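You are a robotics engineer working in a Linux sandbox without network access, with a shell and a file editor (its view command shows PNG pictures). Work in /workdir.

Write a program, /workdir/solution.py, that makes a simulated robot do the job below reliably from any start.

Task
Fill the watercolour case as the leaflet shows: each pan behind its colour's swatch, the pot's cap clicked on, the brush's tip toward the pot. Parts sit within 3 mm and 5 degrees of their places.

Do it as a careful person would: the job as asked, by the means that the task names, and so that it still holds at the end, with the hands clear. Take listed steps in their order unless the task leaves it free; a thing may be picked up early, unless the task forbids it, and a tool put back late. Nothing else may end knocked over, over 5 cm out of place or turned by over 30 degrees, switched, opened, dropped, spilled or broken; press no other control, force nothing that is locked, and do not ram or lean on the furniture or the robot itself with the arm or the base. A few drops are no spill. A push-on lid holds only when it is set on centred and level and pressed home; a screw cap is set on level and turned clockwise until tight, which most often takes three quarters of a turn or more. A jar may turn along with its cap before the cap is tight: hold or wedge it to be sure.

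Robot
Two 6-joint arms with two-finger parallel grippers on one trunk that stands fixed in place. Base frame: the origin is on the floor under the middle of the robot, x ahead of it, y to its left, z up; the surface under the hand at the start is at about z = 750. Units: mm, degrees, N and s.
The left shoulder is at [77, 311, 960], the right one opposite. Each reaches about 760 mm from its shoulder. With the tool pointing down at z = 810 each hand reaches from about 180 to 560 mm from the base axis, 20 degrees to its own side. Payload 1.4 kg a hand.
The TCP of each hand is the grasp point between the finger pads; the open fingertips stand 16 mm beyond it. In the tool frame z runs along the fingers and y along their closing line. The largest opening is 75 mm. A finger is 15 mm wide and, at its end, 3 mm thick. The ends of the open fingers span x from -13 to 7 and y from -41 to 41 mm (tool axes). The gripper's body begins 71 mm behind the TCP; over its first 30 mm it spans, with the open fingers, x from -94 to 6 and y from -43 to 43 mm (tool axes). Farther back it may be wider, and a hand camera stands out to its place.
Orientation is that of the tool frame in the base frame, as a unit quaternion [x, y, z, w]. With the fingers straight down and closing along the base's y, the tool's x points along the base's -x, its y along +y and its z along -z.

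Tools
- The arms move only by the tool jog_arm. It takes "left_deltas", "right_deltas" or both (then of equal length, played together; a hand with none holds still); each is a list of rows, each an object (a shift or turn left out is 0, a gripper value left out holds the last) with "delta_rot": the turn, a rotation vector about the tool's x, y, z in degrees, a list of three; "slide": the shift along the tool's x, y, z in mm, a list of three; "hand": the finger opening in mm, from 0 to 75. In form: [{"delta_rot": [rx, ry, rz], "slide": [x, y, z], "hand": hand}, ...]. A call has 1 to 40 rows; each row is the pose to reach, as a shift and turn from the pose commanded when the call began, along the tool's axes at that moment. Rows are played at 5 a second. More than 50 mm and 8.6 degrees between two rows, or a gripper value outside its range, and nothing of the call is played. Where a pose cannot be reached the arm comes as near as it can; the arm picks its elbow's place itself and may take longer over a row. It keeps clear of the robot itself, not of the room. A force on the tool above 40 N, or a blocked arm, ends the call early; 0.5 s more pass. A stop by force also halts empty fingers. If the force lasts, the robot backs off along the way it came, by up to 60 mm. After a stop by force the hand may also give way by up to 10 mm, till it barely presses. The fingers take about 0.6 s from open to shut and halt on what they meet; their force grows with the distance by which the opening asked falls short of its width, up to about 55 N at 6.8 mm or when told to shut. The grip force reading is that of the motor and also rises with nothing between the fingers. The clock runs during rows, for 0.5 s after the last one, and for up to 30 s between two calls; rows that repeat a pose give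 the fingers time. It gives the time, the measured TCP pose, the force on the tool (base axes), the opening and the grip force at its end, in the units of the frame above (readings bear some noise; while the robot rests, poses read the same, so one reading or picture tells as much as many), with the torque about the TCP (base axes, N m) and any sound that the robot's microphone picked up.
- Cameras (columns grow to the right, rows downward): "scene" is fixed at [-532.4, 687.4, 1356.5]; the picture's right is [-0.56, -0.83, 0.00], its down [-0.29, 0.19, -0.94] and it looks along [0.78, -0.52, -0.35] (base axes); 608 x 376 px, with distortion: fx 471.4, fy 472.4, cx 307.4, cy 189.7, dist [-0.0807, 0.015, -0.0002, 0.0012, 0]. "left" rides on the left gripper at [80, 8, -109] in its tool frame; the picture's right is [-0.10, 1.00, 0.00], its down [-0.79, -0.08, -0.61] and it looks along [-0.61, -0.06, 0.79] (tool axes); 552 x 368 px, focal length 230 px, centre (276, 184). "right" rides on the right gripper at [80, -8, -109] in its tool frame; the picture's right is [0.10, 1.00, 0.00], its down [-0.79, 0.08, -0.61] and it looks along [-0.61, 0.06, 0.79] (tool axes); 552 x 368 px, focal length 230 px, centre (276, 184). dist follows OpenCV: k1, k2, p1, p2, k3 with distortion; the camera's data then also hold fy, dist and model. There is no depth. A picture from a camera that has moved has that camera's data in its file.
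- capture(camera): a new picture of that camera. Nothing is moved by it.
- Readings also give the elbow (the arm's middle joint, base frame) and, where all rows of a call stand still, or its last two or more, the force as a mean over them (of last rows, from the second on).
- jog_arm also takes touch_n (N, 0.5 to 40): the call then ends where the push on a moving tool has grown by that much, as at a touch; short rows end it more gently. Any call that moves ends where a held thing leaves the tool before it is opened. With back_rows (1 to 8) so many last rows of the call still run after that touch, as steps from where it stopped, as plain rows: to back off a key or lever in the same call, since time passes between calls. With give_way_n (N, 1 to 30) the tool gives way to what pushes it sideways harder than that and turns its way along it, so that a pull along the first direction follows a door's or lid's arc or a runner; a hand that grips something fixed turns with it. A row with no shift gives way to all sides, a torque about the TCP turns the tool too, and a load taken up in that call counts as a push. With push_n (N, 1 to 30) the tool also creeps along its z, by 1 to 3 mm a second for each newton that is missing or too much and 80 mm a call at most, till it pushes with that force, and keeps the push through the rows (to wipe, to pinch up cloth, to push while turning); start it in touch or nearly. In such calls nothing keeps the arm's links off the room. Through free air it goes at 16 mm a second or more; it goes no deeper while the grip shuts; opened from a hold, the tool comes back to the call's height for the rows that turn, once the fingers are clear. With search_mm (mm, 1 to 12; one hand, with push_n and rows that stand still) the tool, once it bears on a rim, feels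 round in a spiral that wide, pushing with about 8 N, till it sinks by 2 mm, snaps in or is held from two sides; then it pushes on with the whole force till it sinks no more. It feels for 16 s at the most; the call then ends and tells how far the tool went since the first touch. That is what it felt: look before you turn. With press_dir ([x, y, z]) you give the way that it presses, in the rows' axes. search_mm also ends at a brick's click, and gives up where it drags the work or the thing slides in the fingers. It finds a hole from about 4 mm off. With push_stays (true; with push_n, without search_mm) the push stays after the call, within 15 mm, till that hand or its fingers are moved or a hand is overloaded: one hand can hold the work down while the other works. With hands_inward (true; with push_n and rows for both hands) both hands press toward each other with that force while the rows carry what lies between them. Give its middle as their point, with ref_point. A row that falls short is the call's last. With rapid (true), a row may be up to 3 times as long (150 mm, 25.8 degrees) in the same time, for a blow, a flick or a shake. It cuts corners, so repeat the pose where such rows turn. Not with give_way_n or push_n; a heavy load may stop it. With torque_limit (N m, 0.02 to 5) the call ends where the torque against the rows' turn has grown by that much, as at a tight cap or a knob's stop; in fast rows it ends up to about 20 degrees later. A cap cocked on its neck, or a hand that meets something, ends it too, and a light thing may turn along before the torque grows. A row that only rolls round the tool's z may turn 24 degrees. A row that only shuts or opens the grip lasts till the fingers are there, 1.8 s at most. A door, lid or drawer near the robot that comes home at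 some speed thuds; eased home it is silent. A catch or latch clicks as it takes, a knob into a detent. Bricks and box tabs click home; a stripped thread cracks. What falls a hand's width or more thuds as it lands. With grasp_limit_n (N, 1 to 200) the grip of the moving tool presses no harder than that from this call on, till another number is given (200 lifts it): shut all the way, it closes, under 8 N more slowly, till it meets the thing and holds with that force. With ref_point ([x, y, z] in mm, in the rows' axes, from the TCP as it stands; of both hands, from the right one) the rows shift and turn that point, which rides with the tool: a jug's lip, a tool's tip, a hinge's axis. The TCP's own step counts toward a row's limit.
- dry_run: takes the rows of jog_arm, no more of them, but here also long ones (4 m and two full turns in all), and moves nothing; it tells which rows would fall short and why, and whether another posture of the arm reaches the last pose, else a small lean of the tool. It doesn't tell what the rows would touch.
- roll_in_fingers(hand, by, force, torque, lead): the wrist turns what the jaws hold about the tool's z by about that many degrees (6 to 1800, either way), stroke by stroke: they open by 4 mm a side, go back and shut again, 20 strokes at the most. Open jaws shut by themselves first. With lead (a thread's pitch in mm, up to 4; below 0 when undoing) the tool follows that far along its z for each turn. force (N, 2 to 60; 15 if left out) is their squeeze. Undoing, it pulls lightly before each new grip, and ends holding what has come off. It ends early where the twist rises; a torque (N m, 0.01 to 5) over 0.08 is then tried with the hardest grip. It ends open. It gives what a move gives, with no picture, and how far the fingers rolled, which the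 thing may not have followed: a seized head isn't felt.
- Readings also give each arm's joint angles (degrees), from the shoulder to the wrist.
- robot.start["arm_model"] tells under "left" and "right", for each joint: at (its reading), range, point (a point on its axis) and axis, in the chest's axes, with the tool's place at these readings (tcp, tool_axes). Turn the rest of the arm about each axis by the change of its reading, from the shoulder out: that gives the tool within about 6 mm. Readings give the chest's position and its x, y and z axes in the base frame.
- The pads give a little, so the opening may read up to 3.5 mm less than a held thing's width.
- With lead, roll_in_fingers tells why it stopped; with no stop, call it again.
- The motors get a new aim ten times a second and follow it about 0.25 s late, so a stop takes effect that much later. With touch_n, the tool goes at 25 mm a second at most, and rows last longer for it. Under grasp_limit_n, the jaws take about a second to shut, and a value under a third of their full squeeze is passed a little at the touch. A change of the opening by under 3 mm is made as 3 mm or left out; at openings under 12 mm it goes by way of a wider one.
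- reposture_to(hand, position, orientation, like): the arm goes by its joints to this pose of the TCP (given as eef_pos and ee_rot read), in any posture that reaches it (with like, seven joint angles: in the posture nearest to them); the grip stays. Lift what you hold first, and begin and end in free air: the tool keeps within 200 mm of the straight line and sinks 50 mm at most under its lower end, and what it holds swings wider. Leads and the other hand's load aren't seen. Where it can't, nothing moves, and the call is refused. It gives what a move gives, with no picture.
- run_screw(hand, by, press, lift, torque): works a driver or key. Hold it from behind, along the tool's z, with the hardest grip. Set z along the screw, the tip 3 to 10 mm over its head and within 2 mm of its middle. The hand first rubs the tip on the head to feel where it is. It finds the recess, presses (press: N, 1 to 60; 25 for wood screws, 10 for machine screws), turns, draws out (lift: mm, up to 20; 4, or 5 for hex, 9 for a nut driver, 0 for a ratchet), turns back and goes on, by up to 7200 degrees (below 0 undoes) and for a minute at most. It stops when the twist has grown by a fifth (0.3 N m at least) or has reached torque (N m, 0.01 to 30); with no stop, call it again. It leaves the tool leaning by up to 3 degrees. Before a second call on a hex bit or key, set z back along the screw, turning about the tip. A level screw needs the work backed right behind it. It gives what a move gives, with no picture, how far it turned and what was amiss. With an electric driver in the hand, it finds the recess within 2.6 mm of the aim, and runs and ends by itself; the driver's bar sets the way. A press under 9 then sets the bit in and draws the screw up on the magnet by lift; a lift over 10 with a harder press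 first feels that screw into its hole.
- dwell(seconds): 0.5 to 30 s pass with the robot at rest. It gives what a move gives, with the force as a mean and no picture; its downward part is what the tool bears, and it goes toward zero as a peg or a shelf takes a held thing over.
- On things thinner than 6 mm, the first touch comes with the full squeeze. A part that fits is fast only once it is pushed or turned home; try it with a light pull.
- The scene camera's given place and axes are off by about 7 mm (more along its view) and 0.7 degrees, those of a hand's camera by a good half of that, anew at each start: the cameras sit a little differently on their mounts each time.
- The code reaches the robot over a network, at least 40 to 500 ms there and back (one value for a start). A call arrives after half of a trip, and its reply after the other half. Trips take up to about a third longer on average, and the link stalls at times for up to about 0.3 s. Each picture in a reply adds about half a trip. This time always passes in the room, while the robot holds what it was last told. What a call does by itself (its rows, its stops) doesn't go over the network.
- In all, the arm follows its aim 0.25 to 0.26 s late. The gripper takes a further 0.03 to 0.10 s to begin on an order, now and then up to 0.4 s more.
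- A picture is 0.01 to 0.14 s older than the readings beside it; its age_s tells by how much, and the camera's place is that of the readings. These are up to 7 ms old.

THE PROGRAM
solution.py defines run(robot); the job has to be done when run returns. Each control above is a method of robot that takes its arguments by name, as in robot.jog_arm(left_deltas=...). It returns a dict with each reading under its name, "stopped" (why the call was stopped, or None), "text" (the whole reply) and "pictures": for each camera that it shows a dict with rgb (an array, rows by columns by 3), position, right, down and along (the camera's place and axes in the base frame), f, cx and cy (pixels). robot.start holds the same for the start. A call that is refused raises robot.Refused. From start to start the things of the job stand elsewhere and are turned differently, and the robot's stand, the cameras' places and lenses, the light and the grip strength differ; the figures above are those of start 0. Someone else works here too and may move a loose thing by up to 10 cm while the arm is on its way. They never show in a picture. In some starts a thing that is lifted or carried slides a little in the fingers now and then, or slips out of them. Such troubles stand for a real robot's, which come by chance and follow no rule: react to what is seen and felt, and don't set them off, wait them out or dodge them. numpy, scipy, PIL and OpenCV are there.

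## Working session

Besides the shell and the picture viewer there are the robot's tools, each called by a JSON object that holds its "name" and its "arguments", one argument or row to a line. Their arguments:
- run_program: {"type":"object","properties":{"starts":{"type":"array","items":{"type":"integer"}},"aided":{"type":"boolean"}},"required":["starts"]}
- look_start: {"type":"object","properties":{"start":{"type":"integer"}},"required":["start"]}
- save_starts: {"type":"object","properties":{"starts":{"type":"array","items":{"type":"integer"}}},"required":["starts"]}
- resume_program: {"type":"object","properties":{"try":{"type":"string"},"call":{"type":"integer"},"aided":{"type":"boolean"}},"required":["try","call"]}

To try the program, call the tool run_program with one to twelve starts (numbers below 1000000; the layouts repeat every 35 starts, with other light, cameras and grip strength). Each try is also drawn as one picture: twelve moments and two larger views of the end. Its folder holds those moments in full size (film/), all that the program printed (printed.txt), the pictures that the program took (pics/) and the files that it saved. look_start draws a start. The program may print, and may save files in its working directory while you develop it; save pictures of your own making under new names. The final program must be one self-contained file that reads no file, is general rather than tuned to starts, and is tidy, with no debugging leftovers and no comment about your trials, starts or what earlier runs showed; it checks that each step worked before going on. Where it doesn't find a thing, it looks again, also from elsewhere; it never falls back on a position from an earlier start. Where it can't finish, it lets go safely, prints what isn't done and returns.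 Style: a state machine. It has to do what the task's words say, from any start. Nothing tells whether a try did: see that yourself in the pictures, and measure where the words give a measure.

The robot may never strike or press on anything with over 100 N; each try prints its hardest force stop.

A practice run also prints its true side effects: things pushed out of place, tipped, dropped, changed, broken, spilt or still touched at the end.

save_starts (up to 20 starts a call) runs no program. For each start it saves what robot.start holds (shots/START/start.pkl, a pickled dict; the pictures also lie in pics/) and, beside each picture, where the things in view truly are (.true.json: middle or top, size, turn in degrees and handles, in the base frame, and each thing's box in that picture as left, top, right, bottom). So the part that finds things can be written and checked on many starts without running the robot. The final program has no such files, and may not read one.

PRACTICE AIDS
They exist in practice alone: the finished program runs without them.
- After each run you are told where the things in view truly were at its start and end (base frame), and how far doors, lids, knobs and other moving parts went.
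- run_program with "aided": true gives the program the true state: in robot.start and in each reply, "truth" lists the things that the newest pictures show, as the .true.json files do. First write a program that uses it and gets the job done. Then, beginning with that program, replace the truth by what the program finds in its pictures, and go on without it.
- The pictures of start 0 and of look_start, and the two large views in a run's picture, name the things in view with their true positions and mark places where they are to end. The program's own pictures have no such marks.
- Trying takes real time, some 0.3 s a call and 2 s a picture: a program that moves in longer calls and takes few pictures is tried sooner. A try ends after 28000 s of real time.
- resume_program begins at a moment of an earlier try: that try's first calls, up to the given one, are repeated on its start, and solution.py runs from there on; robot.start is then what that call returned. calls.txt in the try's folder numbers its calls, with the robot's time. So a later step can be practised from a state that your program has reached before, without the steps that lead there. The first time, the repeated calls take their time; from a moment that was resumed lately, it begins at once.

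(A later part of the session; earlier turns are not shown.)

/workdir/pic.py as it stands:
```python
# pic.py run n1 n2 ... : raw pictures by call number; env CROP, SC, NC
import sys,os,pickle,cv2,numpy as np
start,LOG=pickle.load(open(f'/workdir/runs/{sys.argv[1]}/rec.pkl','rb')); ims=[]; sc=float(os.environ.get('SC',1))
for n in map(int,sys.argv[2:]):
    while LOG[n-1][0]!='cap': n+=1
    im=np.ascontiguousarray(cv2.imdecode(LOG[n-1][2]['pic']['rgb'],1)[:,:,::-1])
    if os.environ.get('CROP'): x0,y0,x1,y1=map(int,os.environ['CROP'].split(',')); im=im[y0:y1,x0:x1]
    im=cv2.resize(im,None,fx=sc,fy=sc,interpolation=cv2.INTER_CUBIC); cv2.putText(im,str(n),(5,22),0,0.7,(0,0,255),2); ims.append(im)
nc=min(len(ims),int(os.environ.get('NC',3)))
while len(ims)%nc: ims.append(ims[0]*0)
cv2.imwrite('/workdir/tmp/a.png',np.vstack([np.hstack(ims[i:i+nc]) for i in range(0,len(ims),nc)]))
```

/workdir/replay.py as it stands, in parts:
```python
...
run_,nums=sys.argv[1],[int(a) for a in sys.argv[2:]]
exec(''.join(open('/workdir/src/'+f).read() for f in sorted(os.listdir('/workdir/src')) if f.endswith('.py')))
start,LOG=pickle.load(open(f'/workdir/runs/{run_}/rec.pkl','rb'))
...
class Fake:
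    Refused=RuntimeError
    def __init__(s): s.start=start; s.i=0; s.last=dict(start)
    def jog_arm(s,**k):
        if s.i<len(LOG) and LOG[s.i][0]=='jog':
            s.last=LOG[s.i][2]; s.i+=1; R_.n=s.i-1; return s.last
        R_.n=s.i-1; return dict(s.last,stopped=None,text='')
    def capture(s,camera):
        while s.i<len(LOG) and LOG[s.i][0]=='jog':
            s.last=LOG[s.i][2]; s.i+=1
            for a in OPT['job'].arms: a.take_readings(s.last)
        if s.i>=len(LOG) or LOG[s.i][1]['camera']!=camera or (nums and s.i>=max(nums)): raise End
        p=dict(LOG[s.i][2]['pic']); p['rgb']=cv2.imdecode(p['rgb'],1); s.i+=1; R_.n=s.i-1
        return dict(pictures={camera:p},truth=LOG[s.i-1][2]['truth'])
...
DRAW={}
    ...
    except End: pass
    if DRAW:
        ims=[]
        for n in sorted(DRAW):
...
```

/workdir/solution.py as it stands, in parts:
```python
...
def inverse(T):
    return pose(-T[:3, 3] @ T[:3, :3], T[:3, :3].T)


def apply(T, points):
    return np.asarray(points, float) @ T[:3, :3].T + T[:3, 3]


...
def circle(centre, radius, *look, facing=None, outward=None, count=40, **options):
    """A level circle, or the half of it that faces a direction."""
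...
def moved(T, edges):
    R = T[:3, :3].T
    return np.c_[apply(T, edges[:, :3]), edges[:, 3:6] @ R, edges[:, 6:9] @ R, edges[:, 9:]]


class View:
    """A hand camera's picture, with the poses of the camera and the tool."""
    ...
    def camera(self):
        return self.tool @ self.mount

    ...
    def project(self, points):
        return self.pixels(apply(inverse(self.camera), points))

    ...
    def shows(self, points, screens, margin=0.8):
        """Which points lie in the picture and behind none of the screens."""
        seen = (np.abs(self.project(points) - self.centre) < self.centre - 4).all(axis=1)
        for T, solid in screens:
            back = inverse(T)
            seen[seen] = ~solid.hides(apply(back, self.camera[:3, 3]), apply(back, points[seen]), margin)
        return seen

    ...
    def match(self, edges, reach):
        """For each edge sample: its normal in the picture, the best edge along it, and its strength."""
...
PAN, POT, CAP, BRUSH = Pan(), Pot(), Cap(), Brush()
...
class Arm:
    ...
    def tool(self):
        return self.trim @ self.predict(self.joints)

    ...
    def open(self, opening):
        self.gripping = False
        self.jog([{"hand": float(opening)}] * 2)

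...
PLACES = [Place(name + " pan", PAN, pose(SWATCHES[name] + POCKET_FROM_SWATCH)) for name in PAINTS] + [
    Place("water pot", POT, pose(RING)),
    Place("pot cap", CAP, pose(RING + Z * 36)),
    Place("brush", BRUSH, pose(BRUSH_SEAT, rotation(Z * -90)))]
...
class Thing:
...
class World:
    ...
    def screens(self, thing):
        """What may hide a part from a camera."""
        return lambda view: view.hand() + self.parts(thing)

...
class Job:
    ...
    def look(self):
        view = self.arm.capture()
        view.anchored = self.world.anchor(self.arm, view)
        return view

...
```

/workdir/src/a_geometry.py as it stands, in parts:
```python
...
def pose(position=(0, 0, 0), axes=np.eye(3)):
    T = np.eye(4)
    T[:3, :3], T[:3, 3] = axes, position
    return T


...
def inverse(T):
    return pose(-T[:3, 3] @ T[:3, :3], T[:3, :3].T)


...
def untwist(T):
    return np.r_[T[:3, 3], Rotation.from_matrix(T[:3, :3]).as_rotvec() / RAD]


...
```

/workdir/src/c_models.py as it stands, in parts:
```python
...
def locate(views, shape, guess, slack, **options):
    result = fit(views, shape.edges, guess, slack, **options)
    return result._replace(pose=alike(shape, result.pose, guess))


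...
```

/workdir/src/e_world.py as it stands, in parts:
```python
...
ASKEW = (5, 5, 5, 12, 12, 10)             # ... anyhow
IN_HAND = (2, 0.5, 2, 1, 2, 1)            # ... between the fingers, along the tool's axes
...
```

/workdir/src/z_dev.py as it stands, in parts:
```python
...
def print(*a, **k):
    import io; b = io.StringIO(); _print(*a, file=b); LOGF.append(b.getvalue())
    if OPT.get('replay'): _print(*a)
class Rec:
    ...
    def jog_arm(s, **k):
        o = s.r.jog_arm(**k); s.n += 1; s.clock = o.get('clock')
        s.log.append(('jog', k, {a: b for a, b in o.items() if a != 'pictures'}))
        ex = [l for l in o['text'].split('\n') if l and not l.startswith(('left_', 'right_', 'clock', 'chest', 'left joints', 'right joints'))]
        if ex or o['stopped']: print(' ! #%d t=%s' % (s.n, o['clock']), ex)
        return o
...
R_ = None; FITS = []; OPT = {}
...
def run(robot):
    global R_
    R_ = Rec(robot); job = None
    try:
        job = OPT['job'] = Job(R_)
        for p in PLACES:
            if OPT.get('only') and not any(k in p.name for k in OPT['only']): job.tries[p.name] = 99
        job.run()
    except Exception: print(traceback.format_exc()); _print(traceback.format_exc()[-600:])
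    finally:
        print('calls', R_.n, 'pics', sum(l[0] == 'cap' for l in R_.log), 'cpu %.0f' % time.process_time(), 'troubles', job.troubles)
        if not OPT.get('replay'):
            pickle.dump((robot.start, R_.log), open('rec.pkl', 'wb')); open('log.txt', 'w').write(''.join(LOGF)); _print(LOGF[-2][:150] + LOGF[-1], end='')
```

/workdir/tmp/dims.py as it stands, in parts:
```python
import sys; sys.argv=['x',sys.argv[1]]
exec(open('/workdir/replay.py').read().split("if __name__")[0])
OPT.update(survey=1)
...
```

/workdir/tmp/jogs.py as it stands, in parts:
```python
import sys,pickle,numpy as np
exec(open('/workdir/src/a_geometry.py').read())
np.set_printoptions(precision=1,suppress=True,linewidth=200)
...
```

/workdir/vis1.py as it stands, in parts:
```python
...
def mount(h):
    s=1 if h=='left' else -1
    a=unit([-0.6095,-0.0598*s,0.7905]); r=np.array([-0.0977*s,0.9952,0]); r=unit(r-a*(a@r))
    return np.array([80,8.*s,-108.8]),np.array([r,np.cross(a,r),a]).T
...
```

View /workdir/tmp/a.png

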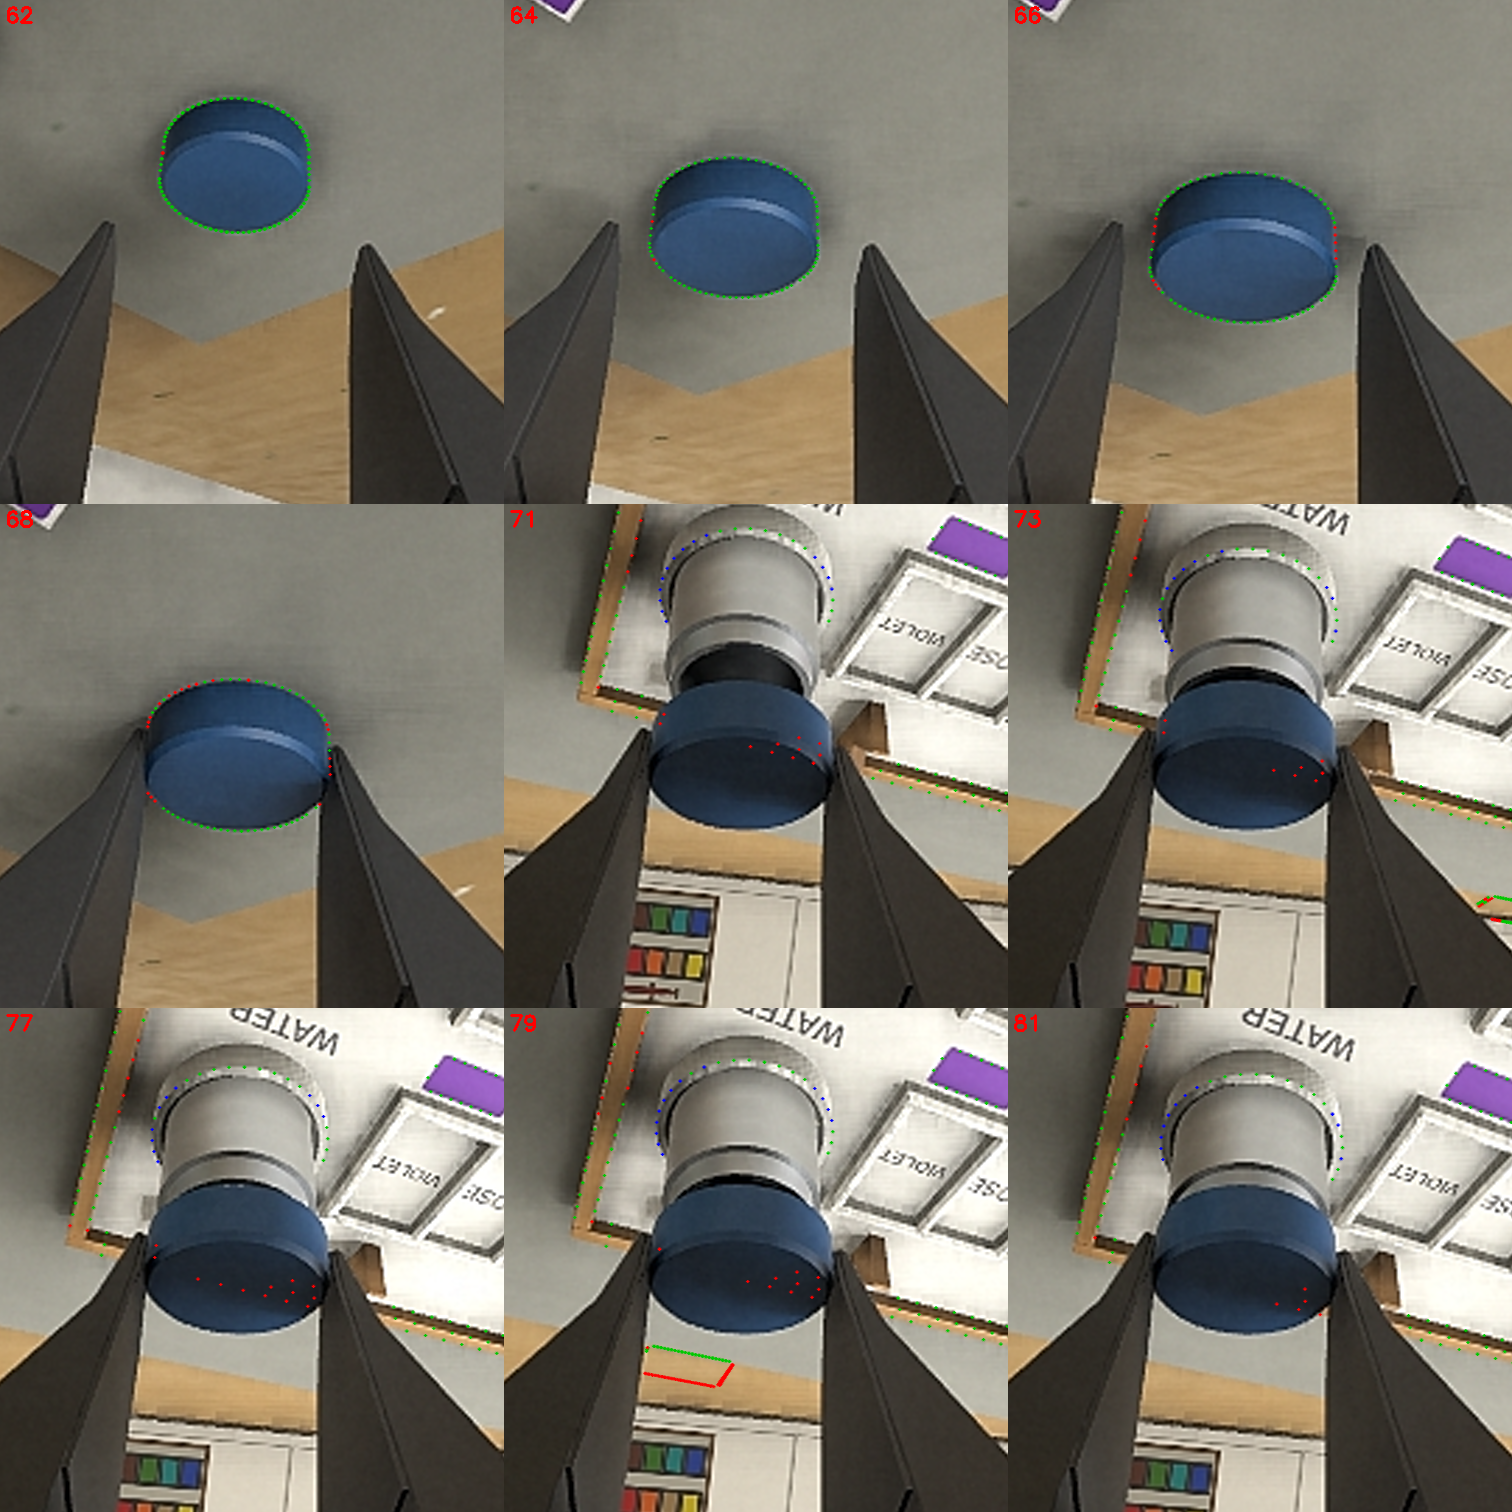

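```bash
cd /workdir && cat >> src/z_dev.py <<'E'
VIEWS = []
_look = Job.look
def look(self):
    v = _look(self); w = self.world
    VIEWS.append(dict(n=R_.n, tool=v.tool, mount=v.mount, opening=v.opening, state=OPT['state'], place=self.place and self.place.name, hold=w.hold if w.held else None, case=w.case, anchored=v.anchored,
                      thing=self.thing and self.thing.pose, things=[(type(t.shape).__name__, t.pose, t.place and t.place.name) for t in w.things], stands=[T for T, _ in w.stands]))
    return v
Job.look = look
E
sed -i "s/pickle.dump((robot.start, R_.log), open('rec.pkl', 'wb'));/pickle.dump((robot.start, R_.log), open('rec.pkl', 'wb')); pickle.dump(VIEWS, open('views.pkl', 'wb'));/" src/z_dev.py
python - <<'E'
s=open('/workdir/replay.py').read()
s=s.replace("exec(''.join(open('/workdir/src/'+f).read() for f in sorted(os.listdir('/workdir/src')) if f.endswith('.py')))","""if os.environ.get('OWN'):
    exec(open(f'/workdir/runs/{run_}/solution.py').read())
    if 'VIEWS' not in globals(): exec('VIEWS = []'+open('/workdir/src/z_dev.py').read().split('VIEWS = []')[1])
else: exec(''.join(open('/workdir/src/'+f).read() for f in sorted(os.listdir('/workdir/src')) if f.endswith('.py')))""")
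s=s.replace("    if DRAW:\n","    if os.environ.get('OWN') and not nums: pickle.dump(VIEWS,open(f'/workdir/runs/{run_}/views.pkl','wb'))\n    if DRAW:\n")
s=s.replace("    Refused=RuntimeError","    Refused=ZeroDivisionError")
open('/workdir/replay.py','w').write(s)
E
cat > lib.py <<'E'
# exec this: current src + load(run) -> {n: View with .d}, draw(), sheet()
import os,sys,pickle,time,glob
exec(''.join(open('/workdir/src/'+f).read() for f in sorted(os.listdir('/workdir/src')) if f.endswith('.py') and f[0]!='z'))
np.set_printoptions(precision=2,suppress=True,linewidth=220)
SH=dict(Pan=PAN,Pot=POT,Cap=CAP,Brush=BRUSH)
def load(run,keep=lambda d:True):
    start,LOG=pickle.load(open(f'/workdir/runs/{run}/rec.pkl','rb')); out={}
    for d in pickle.load(open(f'/workdir/runs/{run}/views.pkl','rb')):
        if not keep(d): continue
        p=dict(LOG[d['n']-1][2]['pic']); p['rgb']=cv2.imdecode(p['rgb'],1)
        v=View(p,d['tool'],d['mount'],d['opening']); v.d=d; v.run=run; v.n=d['n']; v.truth=LOG[d['n']-1][2]['truth']; v.anchored=d['anchored']; out[d['n']]=v
    return out
def world_of(v):
    w=World(); w.case=v.d['case']
    for k,T,p in v.d['things']:
        t=Thing(SH[k],T); t.place=next((q for q in PLACES if q.name==p),None); w.things.append(t)
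        if v.d['hold'] is not None and np.allclose(T,v.d['thing']): w.held,w.hold=t,v.d['hold']
    return w
def draw(v,items,crop=(190,70,370,250),sc=2.8,screens=lambda v:[],label=''):
    im=cv2.resize(np.ascontiguousarray(v.rgb[:,:,::-1]),None,fx=sc,fy=sc,interpolation=cv2.INTER_CUBIC)
    for T,ef in items:
        E=moved(T,ef(v,apply(inverse(T),v.camera[:3,3]))); E=E[v.shows(E[:,:3],screens(v))]
        if not len(E): continue
        n,t,s=v.match(E,1.5); uv=v.project(E[:,:3]); ok=(s>0)&(np.abs(((uv-t)*n).sum(1))<0.7)
        for q,g,e in zip(uv,ok,E): cv2.circle(im,tuple(np.round(((q+0.5)*sc-0.5)*4).astype(int)),4,(0,200,0) if g else (0,0,255) if e[13] else (255,0,0),-1,cv2.LINE_AA,2)
    x0,y0,x1,y1=[int(a*sc) for a in crop]; im=im[y0:y1,x0:x1].copy(); cv2.putText(im,'%s %d %s'%(v.run[9:],v.n,label),(5,22),0,0.6,(0,0,255),2); return im
def sheet(ims,nc=3):
    ims=list(ims)
    while len(ims)%nc: ims.append(ims[0]*0)
    cv2.imwrite('/workdir/tmp/a.png',np.vstack([np.hstack(ims[i:i+nc]) for i in range(0,len(ims),nc)]))
E
export OMP_NUM_THREADS=1; (OWN=1 python replay.py 009_start0 | tail -1; OWN=1 python replay.py 009_start4 | tail -1) & OWN=1 python replay.py 009_start27 | tail -1; wait
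cat > tmp/u1.py <<'E'
exec(open('/workdir/lib.py').read())
V=load('009_start27')
sheet([draw(V[n],[(V[n].d['thing'] if V[n].d['hold'] is None else V[n].tool@V[n].d['hold'],POT.edges)]) for n in (43,45,47,56,60,62)])
E
python tmp/u1.py
```

```text
calls 139 pics 60 cpu 26 troubles 30
calls 283 pics 112 cpu 49 troubles 15
calls 224 pics 97 cpu 53 troubles 9
```

View /workdir/tmp/a.png

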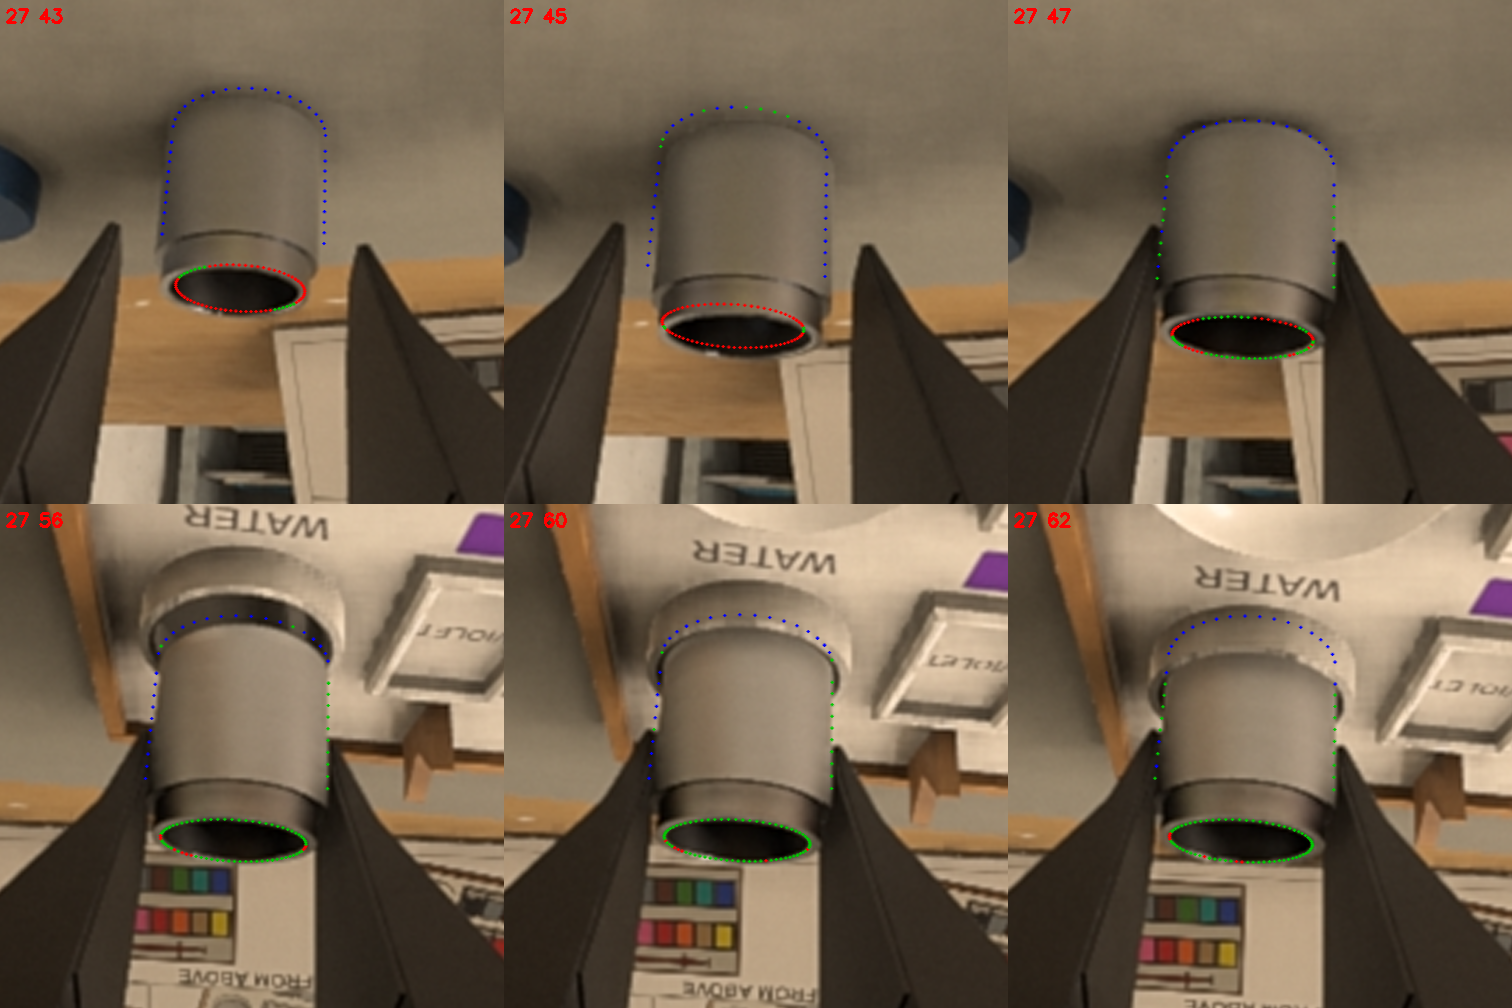

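```bash
cd /workdir && grep -v " pan " runs/009_start4/log.txt | grep -E "==|sits|!|:" | cut -c1-150 | head -70; grep -v " pan " runs/009_start27/log.txt | grep -E "PLAN|sits|!|:" | cut -c1-190 | tail -n +5 | head -40
```

```text
== SURVEY None #0 t 0
== PLAN water pot right cost 3.9 pitch 29 [-6.38  0.   38.19] open 54 spare None [  0.   0. -15.] [0. 0. 0.] cpu 5.1
== PICK water pot #39 t 66.3
 ! #48 t=82.2 ['stopped in row 6 (right hand): the held thing left the tool; the commanded pose is now the measured one']
pick: stopped in row 6 (right hand): the held thing left the tool; the commanded pose is now the measured one
== RECOVER water pot #48 t 82.2
== SEARCH water pot #50 t 85.0
== PLAN water pot right cost 3.8 pitch 24 [-5.12  0.   38.69] open 54 spare None [  0.   0. -45.] [0. 0. 0.] cpu 6.3
== PICK water pot #52 t 88.2
== PUT water pot #61 t 104.8
== CHECK water pot #76 t 119.0
   #77 case [ 0.6  2.8 -2.1 -0.  -0.2 -0.2] q0.83 s0.31 sits water pot False [-0.7 -0.   0.7  0.  -1.  -0. ] q0.22 1
   #79 case [ 0.1 -1.1  0.5 -0.  -0.1 -0.1] q0.80 s0.63 sits water pot False [-0.7 -0.   0.7  0.  -1.  -0. ] q0.22 2
   #81 case [ 0.9 -1.8  0.6 -0.   0.  -0.1] q0.93 s0.32 sits water pot False [-0.7 -0.   0.7  0.  -1.  -0. ] q0.17 3
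== PLAN water pot right cost 3.2 pitch 24 [-5.12  0.   38.69] open 54 spare None [ 0.  0. 60.] [0. 0. 0.] cpu 5.8
== PICK water pot #81 t 125.9
== SEARCH water pot #83 t 137.6
== PLAN water pot right cost 3.2 pitch 24 [-5.12  0.   38.69] open 54 spare None [ 0.  0. 15.] [0. 0. 0.] cpu 5.0
== PICK water pot #85 t 143.7
== PUT water pot #94 t 162.4
== CHECK water pot #105 t 175.3
   #106 case [ 1.1 -2.1 -0.6 -0.1  0.1 -0.2] q0.85 s0.32 sits water pot True [ 0.9 -0.4 -0.5 -0.6 -1.2  0. ] q0.83 1
== PLAN pot cap right cost 4.4 pitch 24 [-5.12  0.   19.14] open 57 spare None [  -0.   -0. -135.] [ 0.  0. 15.] cpu 4.7
== PICK pot cap #106 t 175.3
== PUT pot cap #115 t 191.0
put: out of reach
== RECOVER pot cap #123 t 198.9
== PUT pot cap #126 t 203.6
put: the part does not show between the fingers
== RECOVER pot cap #130 t 209.7
== PUT pot cap #133 t 215.0
put: the part does not show between the fingers
== RECOVER pot cap #137 t 221.2
== PUT pot cap #140 t 226.5
put: the part does not show between the fingers
== RECOVER pot cap #154 t 238.3
== PUT pot cap #157 t 243.1
put: out of reach
== RECOVER pot cap #165 t 251.2
== PUT pot cap #168 t 255.9
put: the part does not show between the fingers
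== RECOVER pot cap #172 t 261.9
== PUT pot cap #175 t 267.2
put: out of reach
== RECOVER pot cap #179 t 272.1
== PUT pot cap #182 t 276.8
put: the part does not show between the fingers
== RECOVER pot cap #186 t 282.7
== PUT pot cap #189 t 287.9
== CHECK pot cap #196 t 299.9
== PLAN brush left cost 1.0 pitch 4 [-9.78  0.   11.55] open 24 spare None [16.  0.  0.] [24.  0.  0.] cpu 7.4
== PICK brush #197 t 299.9
== PUT brush #208 t 325.9
== CHECK brush #219 t 338.3
   #220 case [ 0.2  0.7 -0.9  0.2  0.2  0.2] q0.89 s0.35 sits brush False [ 0.5  0.9 -2.9  0.  -3.  -0.9] q0.98 1
   #222 case [-0.8 -1.  -0.   0.2  0.  -0.2] q0.90 s0.20 sits brush True [-0.3 -0.5  1.   0.  -0.1  0.1] q0.80 2
== REVIEW brush #222 t 342.3
== FINISH brush #222 t 342.3
Not done: yellow pan, beige pan, orange pan, red pan, pink pan, purple pan, blue pan, teal pan, green pan, brown pan, grey pan, black pan, pot cap
put: the part does not show between the fingers
== PLAN water pot right cost 2.9 pitch 18 [-3.55  0.   39.14] open 54 spare None [  0.   0. 120.] [ 0.  0. 15.] cpu 3.8
put: the part does not show between the fingers
== PLAN brush left cost 3.0 pitch 24 [-15.12   0.    10.69] open 24 spare None [32.  0.  0.] [56.  0.  0.] cpu 5.8
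put: the case is not where it was
put: the case is not where it was
 ! #203 t=342.9 ['stops so far: 1, the hardest at 44 N', 'stopped in row 6 (left hand): the force on the tool passed its limit at 44 N (the readings are from after the stop); the commanded p
put: stopped in row 6 (left hand): the force on the tool passed its limit at 44 N (the readings are from after the stop); the commanded pose is now the measured one
 ! #204 t=344.6 ['stops so far: 1, the hardest at 44 N']
 ! #205 t=349.4 ['stops so far: 1, the hardest at 44 N']
 ! #207 t=355.2 ['stops so far: 1, the hardest at 44 N']
 ! #209 t=356.8 ['stops so far: 1, the hardest at 44 N']
put: the case is not where it was
 ! #211 t=358.8 ['stops so far: 1, the hardest at 44 N']
 ! #212 t=364.5 ['stops so far: 1, the hardest at 44 N']
 ! #214 t=370.3 ['stops so far: 1, the hardest at 44 N']
 ! #216 t=371.9 ['stops so far: 1, the hardest at 44 N']
put: the case is not where it was
 ! #218 t=373.9 ['stops so far: 1, the hardest at 44 N']
 ! #219 t=379.4 ['stops so far: 1, the hardest at 44 N']
 ! #221 t=385.3 ['stops so far: 1, the hardest at 44 N']
 ! #222 t=386.4 ['stops so far: 1, the hardest at 44 N']
 ! #223 t=390.1 ['stops so far: 1, the hardest at 44 N', "stopped in row 15 (left hand): the force on the tool changed by as much as was asked; the commanded pose now lies on the row's line,
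 ! #224 t=391.4 ['stops so far: 1, the hardest at 44 N']
 ! #225 t=393.1 ['stops so far: 1, the hardest at 44 N']
 ! #226 t=394.6 ['stops so far: 1, the hardest at 44 N']
== PLAN brush left cost 3.0 pitch 24 [-15.12   0.    10.69] open 24 spare None [32.  0.  0.] [56.  0.  0.] cpu 5.3
 ! #227 t=401.8 ['stops so far: 1, the hardest at 44 N']
 ! #229 t=403.7 ['stops so far: 1, the hardest at 44 N']
 ! #231 t=405.4 ['stops so far: 1, the hardest at 44 N']
 ! #233 t=407.6 ['stops so far: 1, the hardest at 44 N']
 ! #235 t=409.6 ['stops so far: 1, the hardest at 44 N']
 ! #236 t=414.1 ['stops so far: 1, the hardest at 44 N']
 ! #238 t=415.7 ['stops so far: 1, the hardest at 44 N']
put: the case is not where it was
 ! #240 t=417.7 ['stops so far: 1, the hardest at 44 N']
 ! #241 t=423.3 ['stops so far: 1, the hardest at 44 N']
 ! #243 t=429.1 ['stops so far: 1, the hardest at 44 N']
 ! #245 t=430.8 ['stops so far: 1, the hardest at 44 N']
put: the case is not where it was
```

```bash
cd /workdir && sed -i "s/if l and not l.startswith(('left_'/if l and not l.startswith(('stops so far', 'left_'/" src/z_dev.py && cat > tmp/u1.py <<'E'
exec(open('/workdir/lib.py').read())
V=load('009_start4'); W=load('009_start27'); ims=[]
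for v,full in ((V[52],1),(V[77],0),(V[79],0),(V[106],0),(W[62],0),(V[220],1)):
    sh=BRUSH if v.n==220 else POT
    T=v.d['thing'] if v.d['hold'] is None else v.tool@v.d['hold']
    f=locate([v],sh,T,ASKEW,search=8); print(v.n,untwist(inverse(T)@f.pose),f.quality)
    ims.append(draw(v,[(f.pose,sh.edges)],*(((96,0,456,360),1.4) if full else ((190,40,370,220),2.8))))
sheet(ims)
E
OMP_NUM_THREADS=1 python tmp/u1.py
```

```text
Traceback (most recent call last):
  File "/workdir/tmp/u1.py", line 6, in <module>
    f=locate([v],sh,T,ASKEW,search=8); print(v.n,untwist(inverse(T)@f.pose),f.quality)
  File "<string>", line 578, in locate
  File "<string>", line 278, in fit
  File "<string>", line 46, in inverse
TypeError: 'NoneType' object is not subscriptable
```

View /workdir/tmp/a.png

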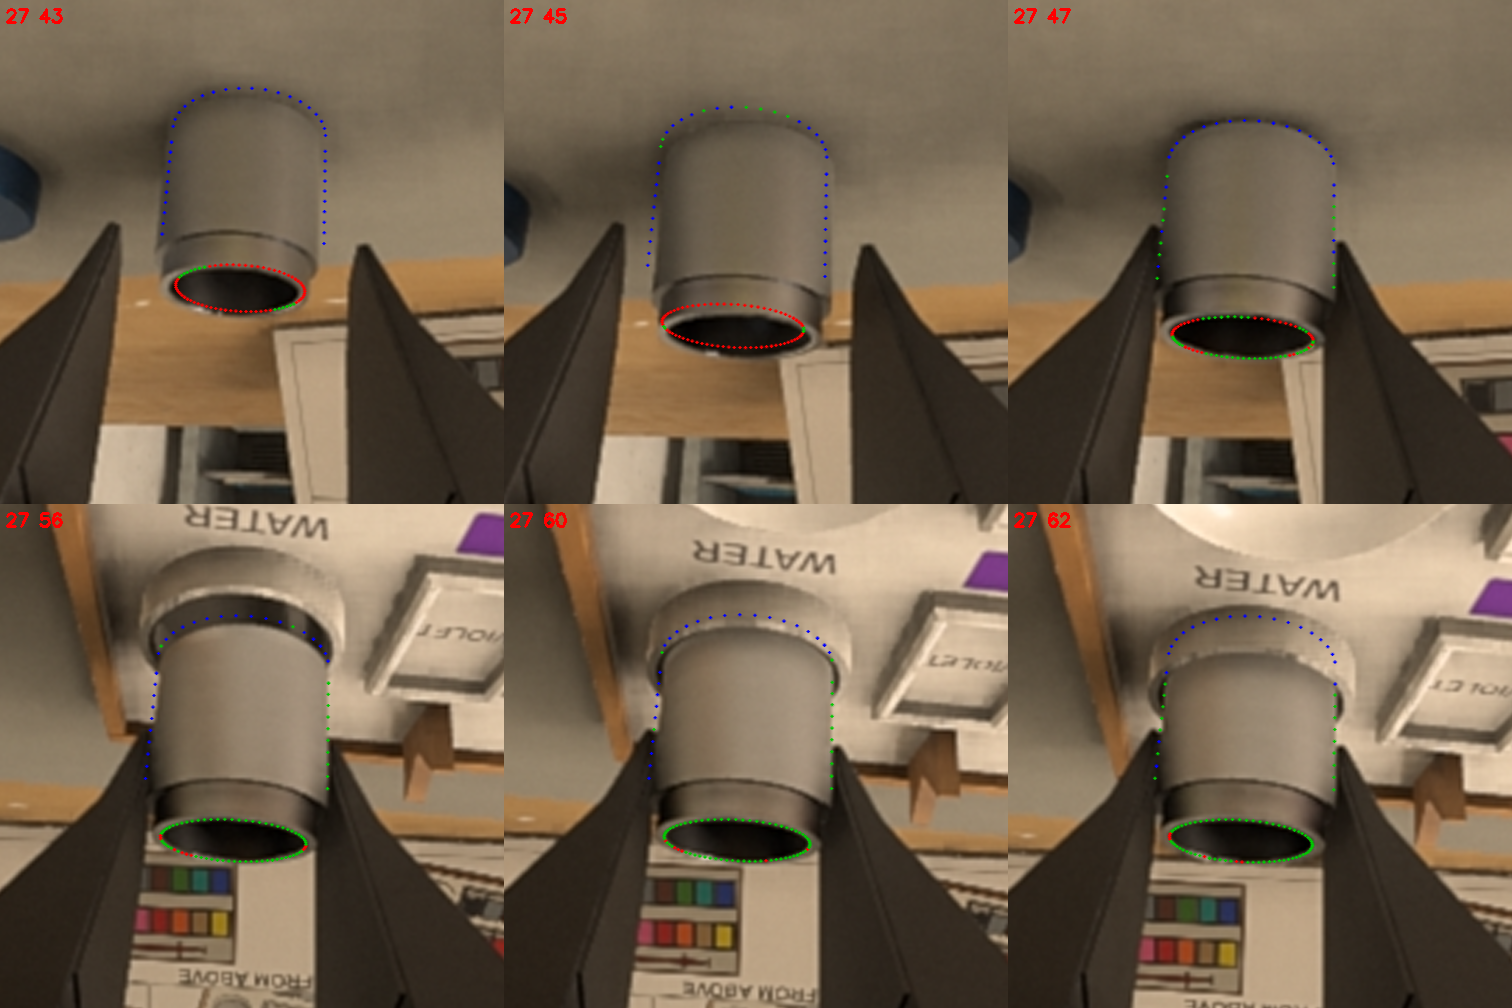

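```bash
cd /workdir && rm tmp/a.png; sed -i "s/((V\[52\],1),/((V[54],1),/" tmp/u1.py && OMP_NUM_THREADS=1 python tmp/u1.py; cat > tmp/u2.py <<'E'
exec(open('/workdir/lib.py').read())
W=load('009_start27'); v=W[62]; T=v.tool@v.d['hold']
for r in ((4,3,2,2),(2,2),(1.5,)):
    f=locate([v],POT,T,IN_HAND,pivot=v.tool,reaches=r,screens=lambda v:[]); print(r,untwist(inverse(T)@f.pose),f.quality)
print(v.d['hold'], np.linalg.svd(v.d['hold'][:3,:3])[1], np.linalg.svd(v.tool[:3,:3])[1], np.linalg.svd(v.mount[:3,:3])[1])
E
OMP_NUM_THREADS=1 python tmp/u2.py
```

```text
54 [ 1.15 -0.85 -0.07 -0.3  -0.83 -0.  ] 1.0
77 [-4.59  2.44 11.01 -1.89 -6.69  0.01] 0.2222222222222222
79 [-5.28  0.27 13.21  9.05 -3.18  0.01] 0.2777777777777778
106 [ 2.59  0.56 -1.52  0.02 -0.83 -0.  ] 0.8333333333333334
62 [ -0.53   0.51  13.82   1.04 -16.93  -0.  ] 0.013888888888888888
220 [ 0.37  0.41 -5.29  0.   -3.19 -0.72] 0.9767441860465116
(4, 3, 2, 2) [-0.52  0.08  7.42  0.05 -3.31  0.  ] 0.3333333333333333
(2, 2) [-1.62  0.02  4.17  0.04 -1.58  0.  ] 0.4305555555555556
(1.5,) [-3.37 -0.06  2.64  0.05 -0.16  0.  ] 0.5694444444444444
[[-0.82 -0.   -0.56 16.46]
 [ 0.    0.99 -0.   -0.24]
 [ 0.56 -0.   -0.82 30.03]
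 [ 0.    0.    0.    1.  ]] [1.   1.   0.99] [0.99 0.99 0.99] [1. 1. 1.]Traceback (most recent call last):
  File "/workdir/tmp/u1.py", line 8, in <module>
    sheet(ims)
    ~~~~~^^^^^
  File "<string>", line 30, in sheet
    return _nx.concatenate(arrs, 1, dtype=dtype, casting=casting)
           ~~~~~~~~~~~~~~~^^^^^^^^^^^^^^^^^^^^^^^^^^^^^^^^^^^^^^^
ValueError: all the input array dimensions except for the concatenation axis must match exactly, but along dimension 0, the array at index 0 has size 503 and the array at index 1 has size 504
```

```bash
cd /workdir && python - <<'E'
p='src/a_geometry.py'; s=open(p).read()
s=s.replace("    return pose(-T[:3, 3] @ T[:3, :3], T[:3, :3].T)","    return np.linalg.inv(T)"); open(p,'w').write(s)
s=open('lib.py').read().replace("x0,y0,x1,y1=[int(a*sc) for a in crop]; im=im[y0:y1,x0:x1].copy()","x0,y0=[int(a*sc) for a in crop[:2]]; im=im[y0:y0+round((crop[3]-crop[1])*sc),x0:x0+round((crop[2]-crop[0])*sc)].copy()"); open('lib.py','w').write(s)
E
grep -E "brush" -A12 runs/009_start27/log.txt | grep -A22 "PLAN brush" | head -24 | cut -c1-200;  grep -A12 "PLAN brush" runs/009_start4/log.txt | cut -c1-200; SC=0.95 python pic.py 009_start27 184 188 190 193 200 202
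```

```text
== PLAN brush left cost 3.0 pitch 24 [-15.12   0.    10.69] open 24 spare None [32.  0.  0.] [56.  0.  0.] cpu 5.8
== PICK brush #174 t 279.7
   #179 case [-0.   2.6  1.6 -0.1 -0.   0.1] q0.80 s0.12 reloc True [100.3 258.7   9.6 -90.2] tilt 0 q0.92 freez 9.2 miss [ 3.7 -2.7 48.8 -0.   0.4 -0.4]
   #181 case none q0.81 s0.08 reloc True [ 99.9 258.6   9.5 -90.2] tilt 0 q0.84 freez 9.1 miss [-0.5 -0.9 16.5 -0.1  0.4 -0.2]
   #183 case none q0.86 s0.05 reloc True [ 99.6 258.6   9.7 -90.3] tilt 0 q0.77 freez 9.6 miss [ 0.8 -0.7 -0.9  0.1 -0.4 -0.3]
   #185 case none q0.89 s0.03 hold [ 0.2  0.1 -1.2  0.1  0.9  0.1] q0.92 w 9.0 at [-267.1   10.5  -29.3  -24.    -0.7    0.2]
== PUT brush #186 t 306.9
   #188 case [ 0.6  0.2 -2.8 -0.1 -0.  -0.3] q0.83 s0.14 hold [ 0.2  0.2 -1.1  0.1  1.   0. ] q0.90 w 9.0 at [ 0.  16.4  9.5  0.2 -0.5 -0.3]
put: the case is not where it was
== RECOVER brush #190 t 313.0
   #193 case [-0.3  1.3 -2.   0.2  0.2 -0.1] q0.94 s0.69
== PUT brush #193 t 320.4
   #195 case [-0.5 -1.1 -1.6 -0.  -0.  -0.5] q0.87 s0.16 hold [ 0.   0.   0.   0.  -0.  -0.1] q0.90 w 9.0 at [ 0.3 16.4 12.5 -0.  -0.1  0.3]
put: the case is not where it was
== RECOVER brush #197 t 328.1
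   #200 case [-0.2  0.8 -1.2  0.2  0.  -0. ] q0.94 s0.71
== PUT brush #200 t 335.6
   #202 case [ 0.5  1.4  0.9  0.1 -0.2  0.2] q0.78 s0.56 hold [-0.1  0.   0.1  0.   0.  -0. ] q0.87 w 9.0 at [ 4.3  6.2 45.6  1.8 -0.8  0.6]
 ! #203 t=342.9 ['stops so far: 1, the hardest at 44 N', 'stopped in row 6 (left hand): the force on the tool passed its limit at 44 N (the readings are from after the stop); the commanded pose is now
put: stopped in row 6 (left hand): the force on the tool passed its limit at 44 N (the readings are from after the stop); the commanded pose is now the measured one
== RECOVER brush #203 t 342.9
 ! #204 t=344.6 ['stops so far: 1, the hardest at 44 N']
 ! #205 t=349.4 ['stops so far: 1, the hardest at 44 N']
--
== PLAN brush left cost 1.0 pitch 4 [-9.78  0.   11.55] open 24 spare None [16.  0.  0.] [24.  0.  0.] cpu 7.4
== PICK brush #197 t 299.9
   #201 case none q0.78 s0.09 reloc True [ 99.4 260.1   9.2 -90.2] tilt 0 q0.86 freez 5.7 miss [ 1.7 -1.5 45.5 -0.  -0.   0.1]
   #203 case none q0.75 s0.06 reloc True [100.3 257.5   5.6 -90.5] tilt 1 q0.89 freez 6.5 miss [-2.7  0.1 20.6 -0.2 -1.3 -0.2]
   #205 case none q0.80 s0.07 reloc True [100.2 257.5   5.7 -91. ] tilt 3 q0.81 freez 6.4 miss [ 0.4  0.2 -0.6 -0.  -1.8 -0.2]
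   #207 case none q0.79 s0.07 hold [ 0.4  0.1 -2.6  0.3  2.  -0.2] q0.85 w 8.7 at [-265.9   22.9  -22.1   -8.    -3.3   -0.1]
== PUT brush #208 t 325.9
   #210 case [-0.3  0.8 -1.7 -0.6  0.  -0. ] q0.87 s0.24 hold [ 0.4  0.1 -2.6  0.3  1.9 -0.1] q0.92 w 8.7 at [-0.7  9.1 18.7 -0.2 -0.7  0.1]
   #212 case [ 1.2  2.5 -0.6 -0.   0.1  0.1] q0.82 s0.23 hold [ 0.5  0.1 -2.6  0.3  2.  -0.1] q0.92 w 8.7 at [-2.7  5.8 10.8  0.2 -0.   0.3]
   #214 case [-0.2 -0.6  0.  -0.1  0.   0. ] q0.81 s0.23 hold [ 0.7  0.2 -2.8  0.3  2.  -0. ] q0.87 w 8.7 at [-0.7  4.3 10.4  0.1 -0.   0.3]
   #216 case [-0.3 -0.3  1.1  0.2 -0.3 -0.1] q0.82 s0.23 hold [ 0.5  0.1 -2.8  0.3  2.  -0.1] q0.86 w 8.7 at [ 0.2  1.4  2.   0.3  0.1 -0.2]
== CHECK brush #219 t 338.3
   #220 case [ 0.2  0.7 -0.9  0.2  0.2  0.2] q0.89 s0.35 sits brush False [ 0.5  0.9 -2.9  0.  -3.  -0.9] q0.98 1
```

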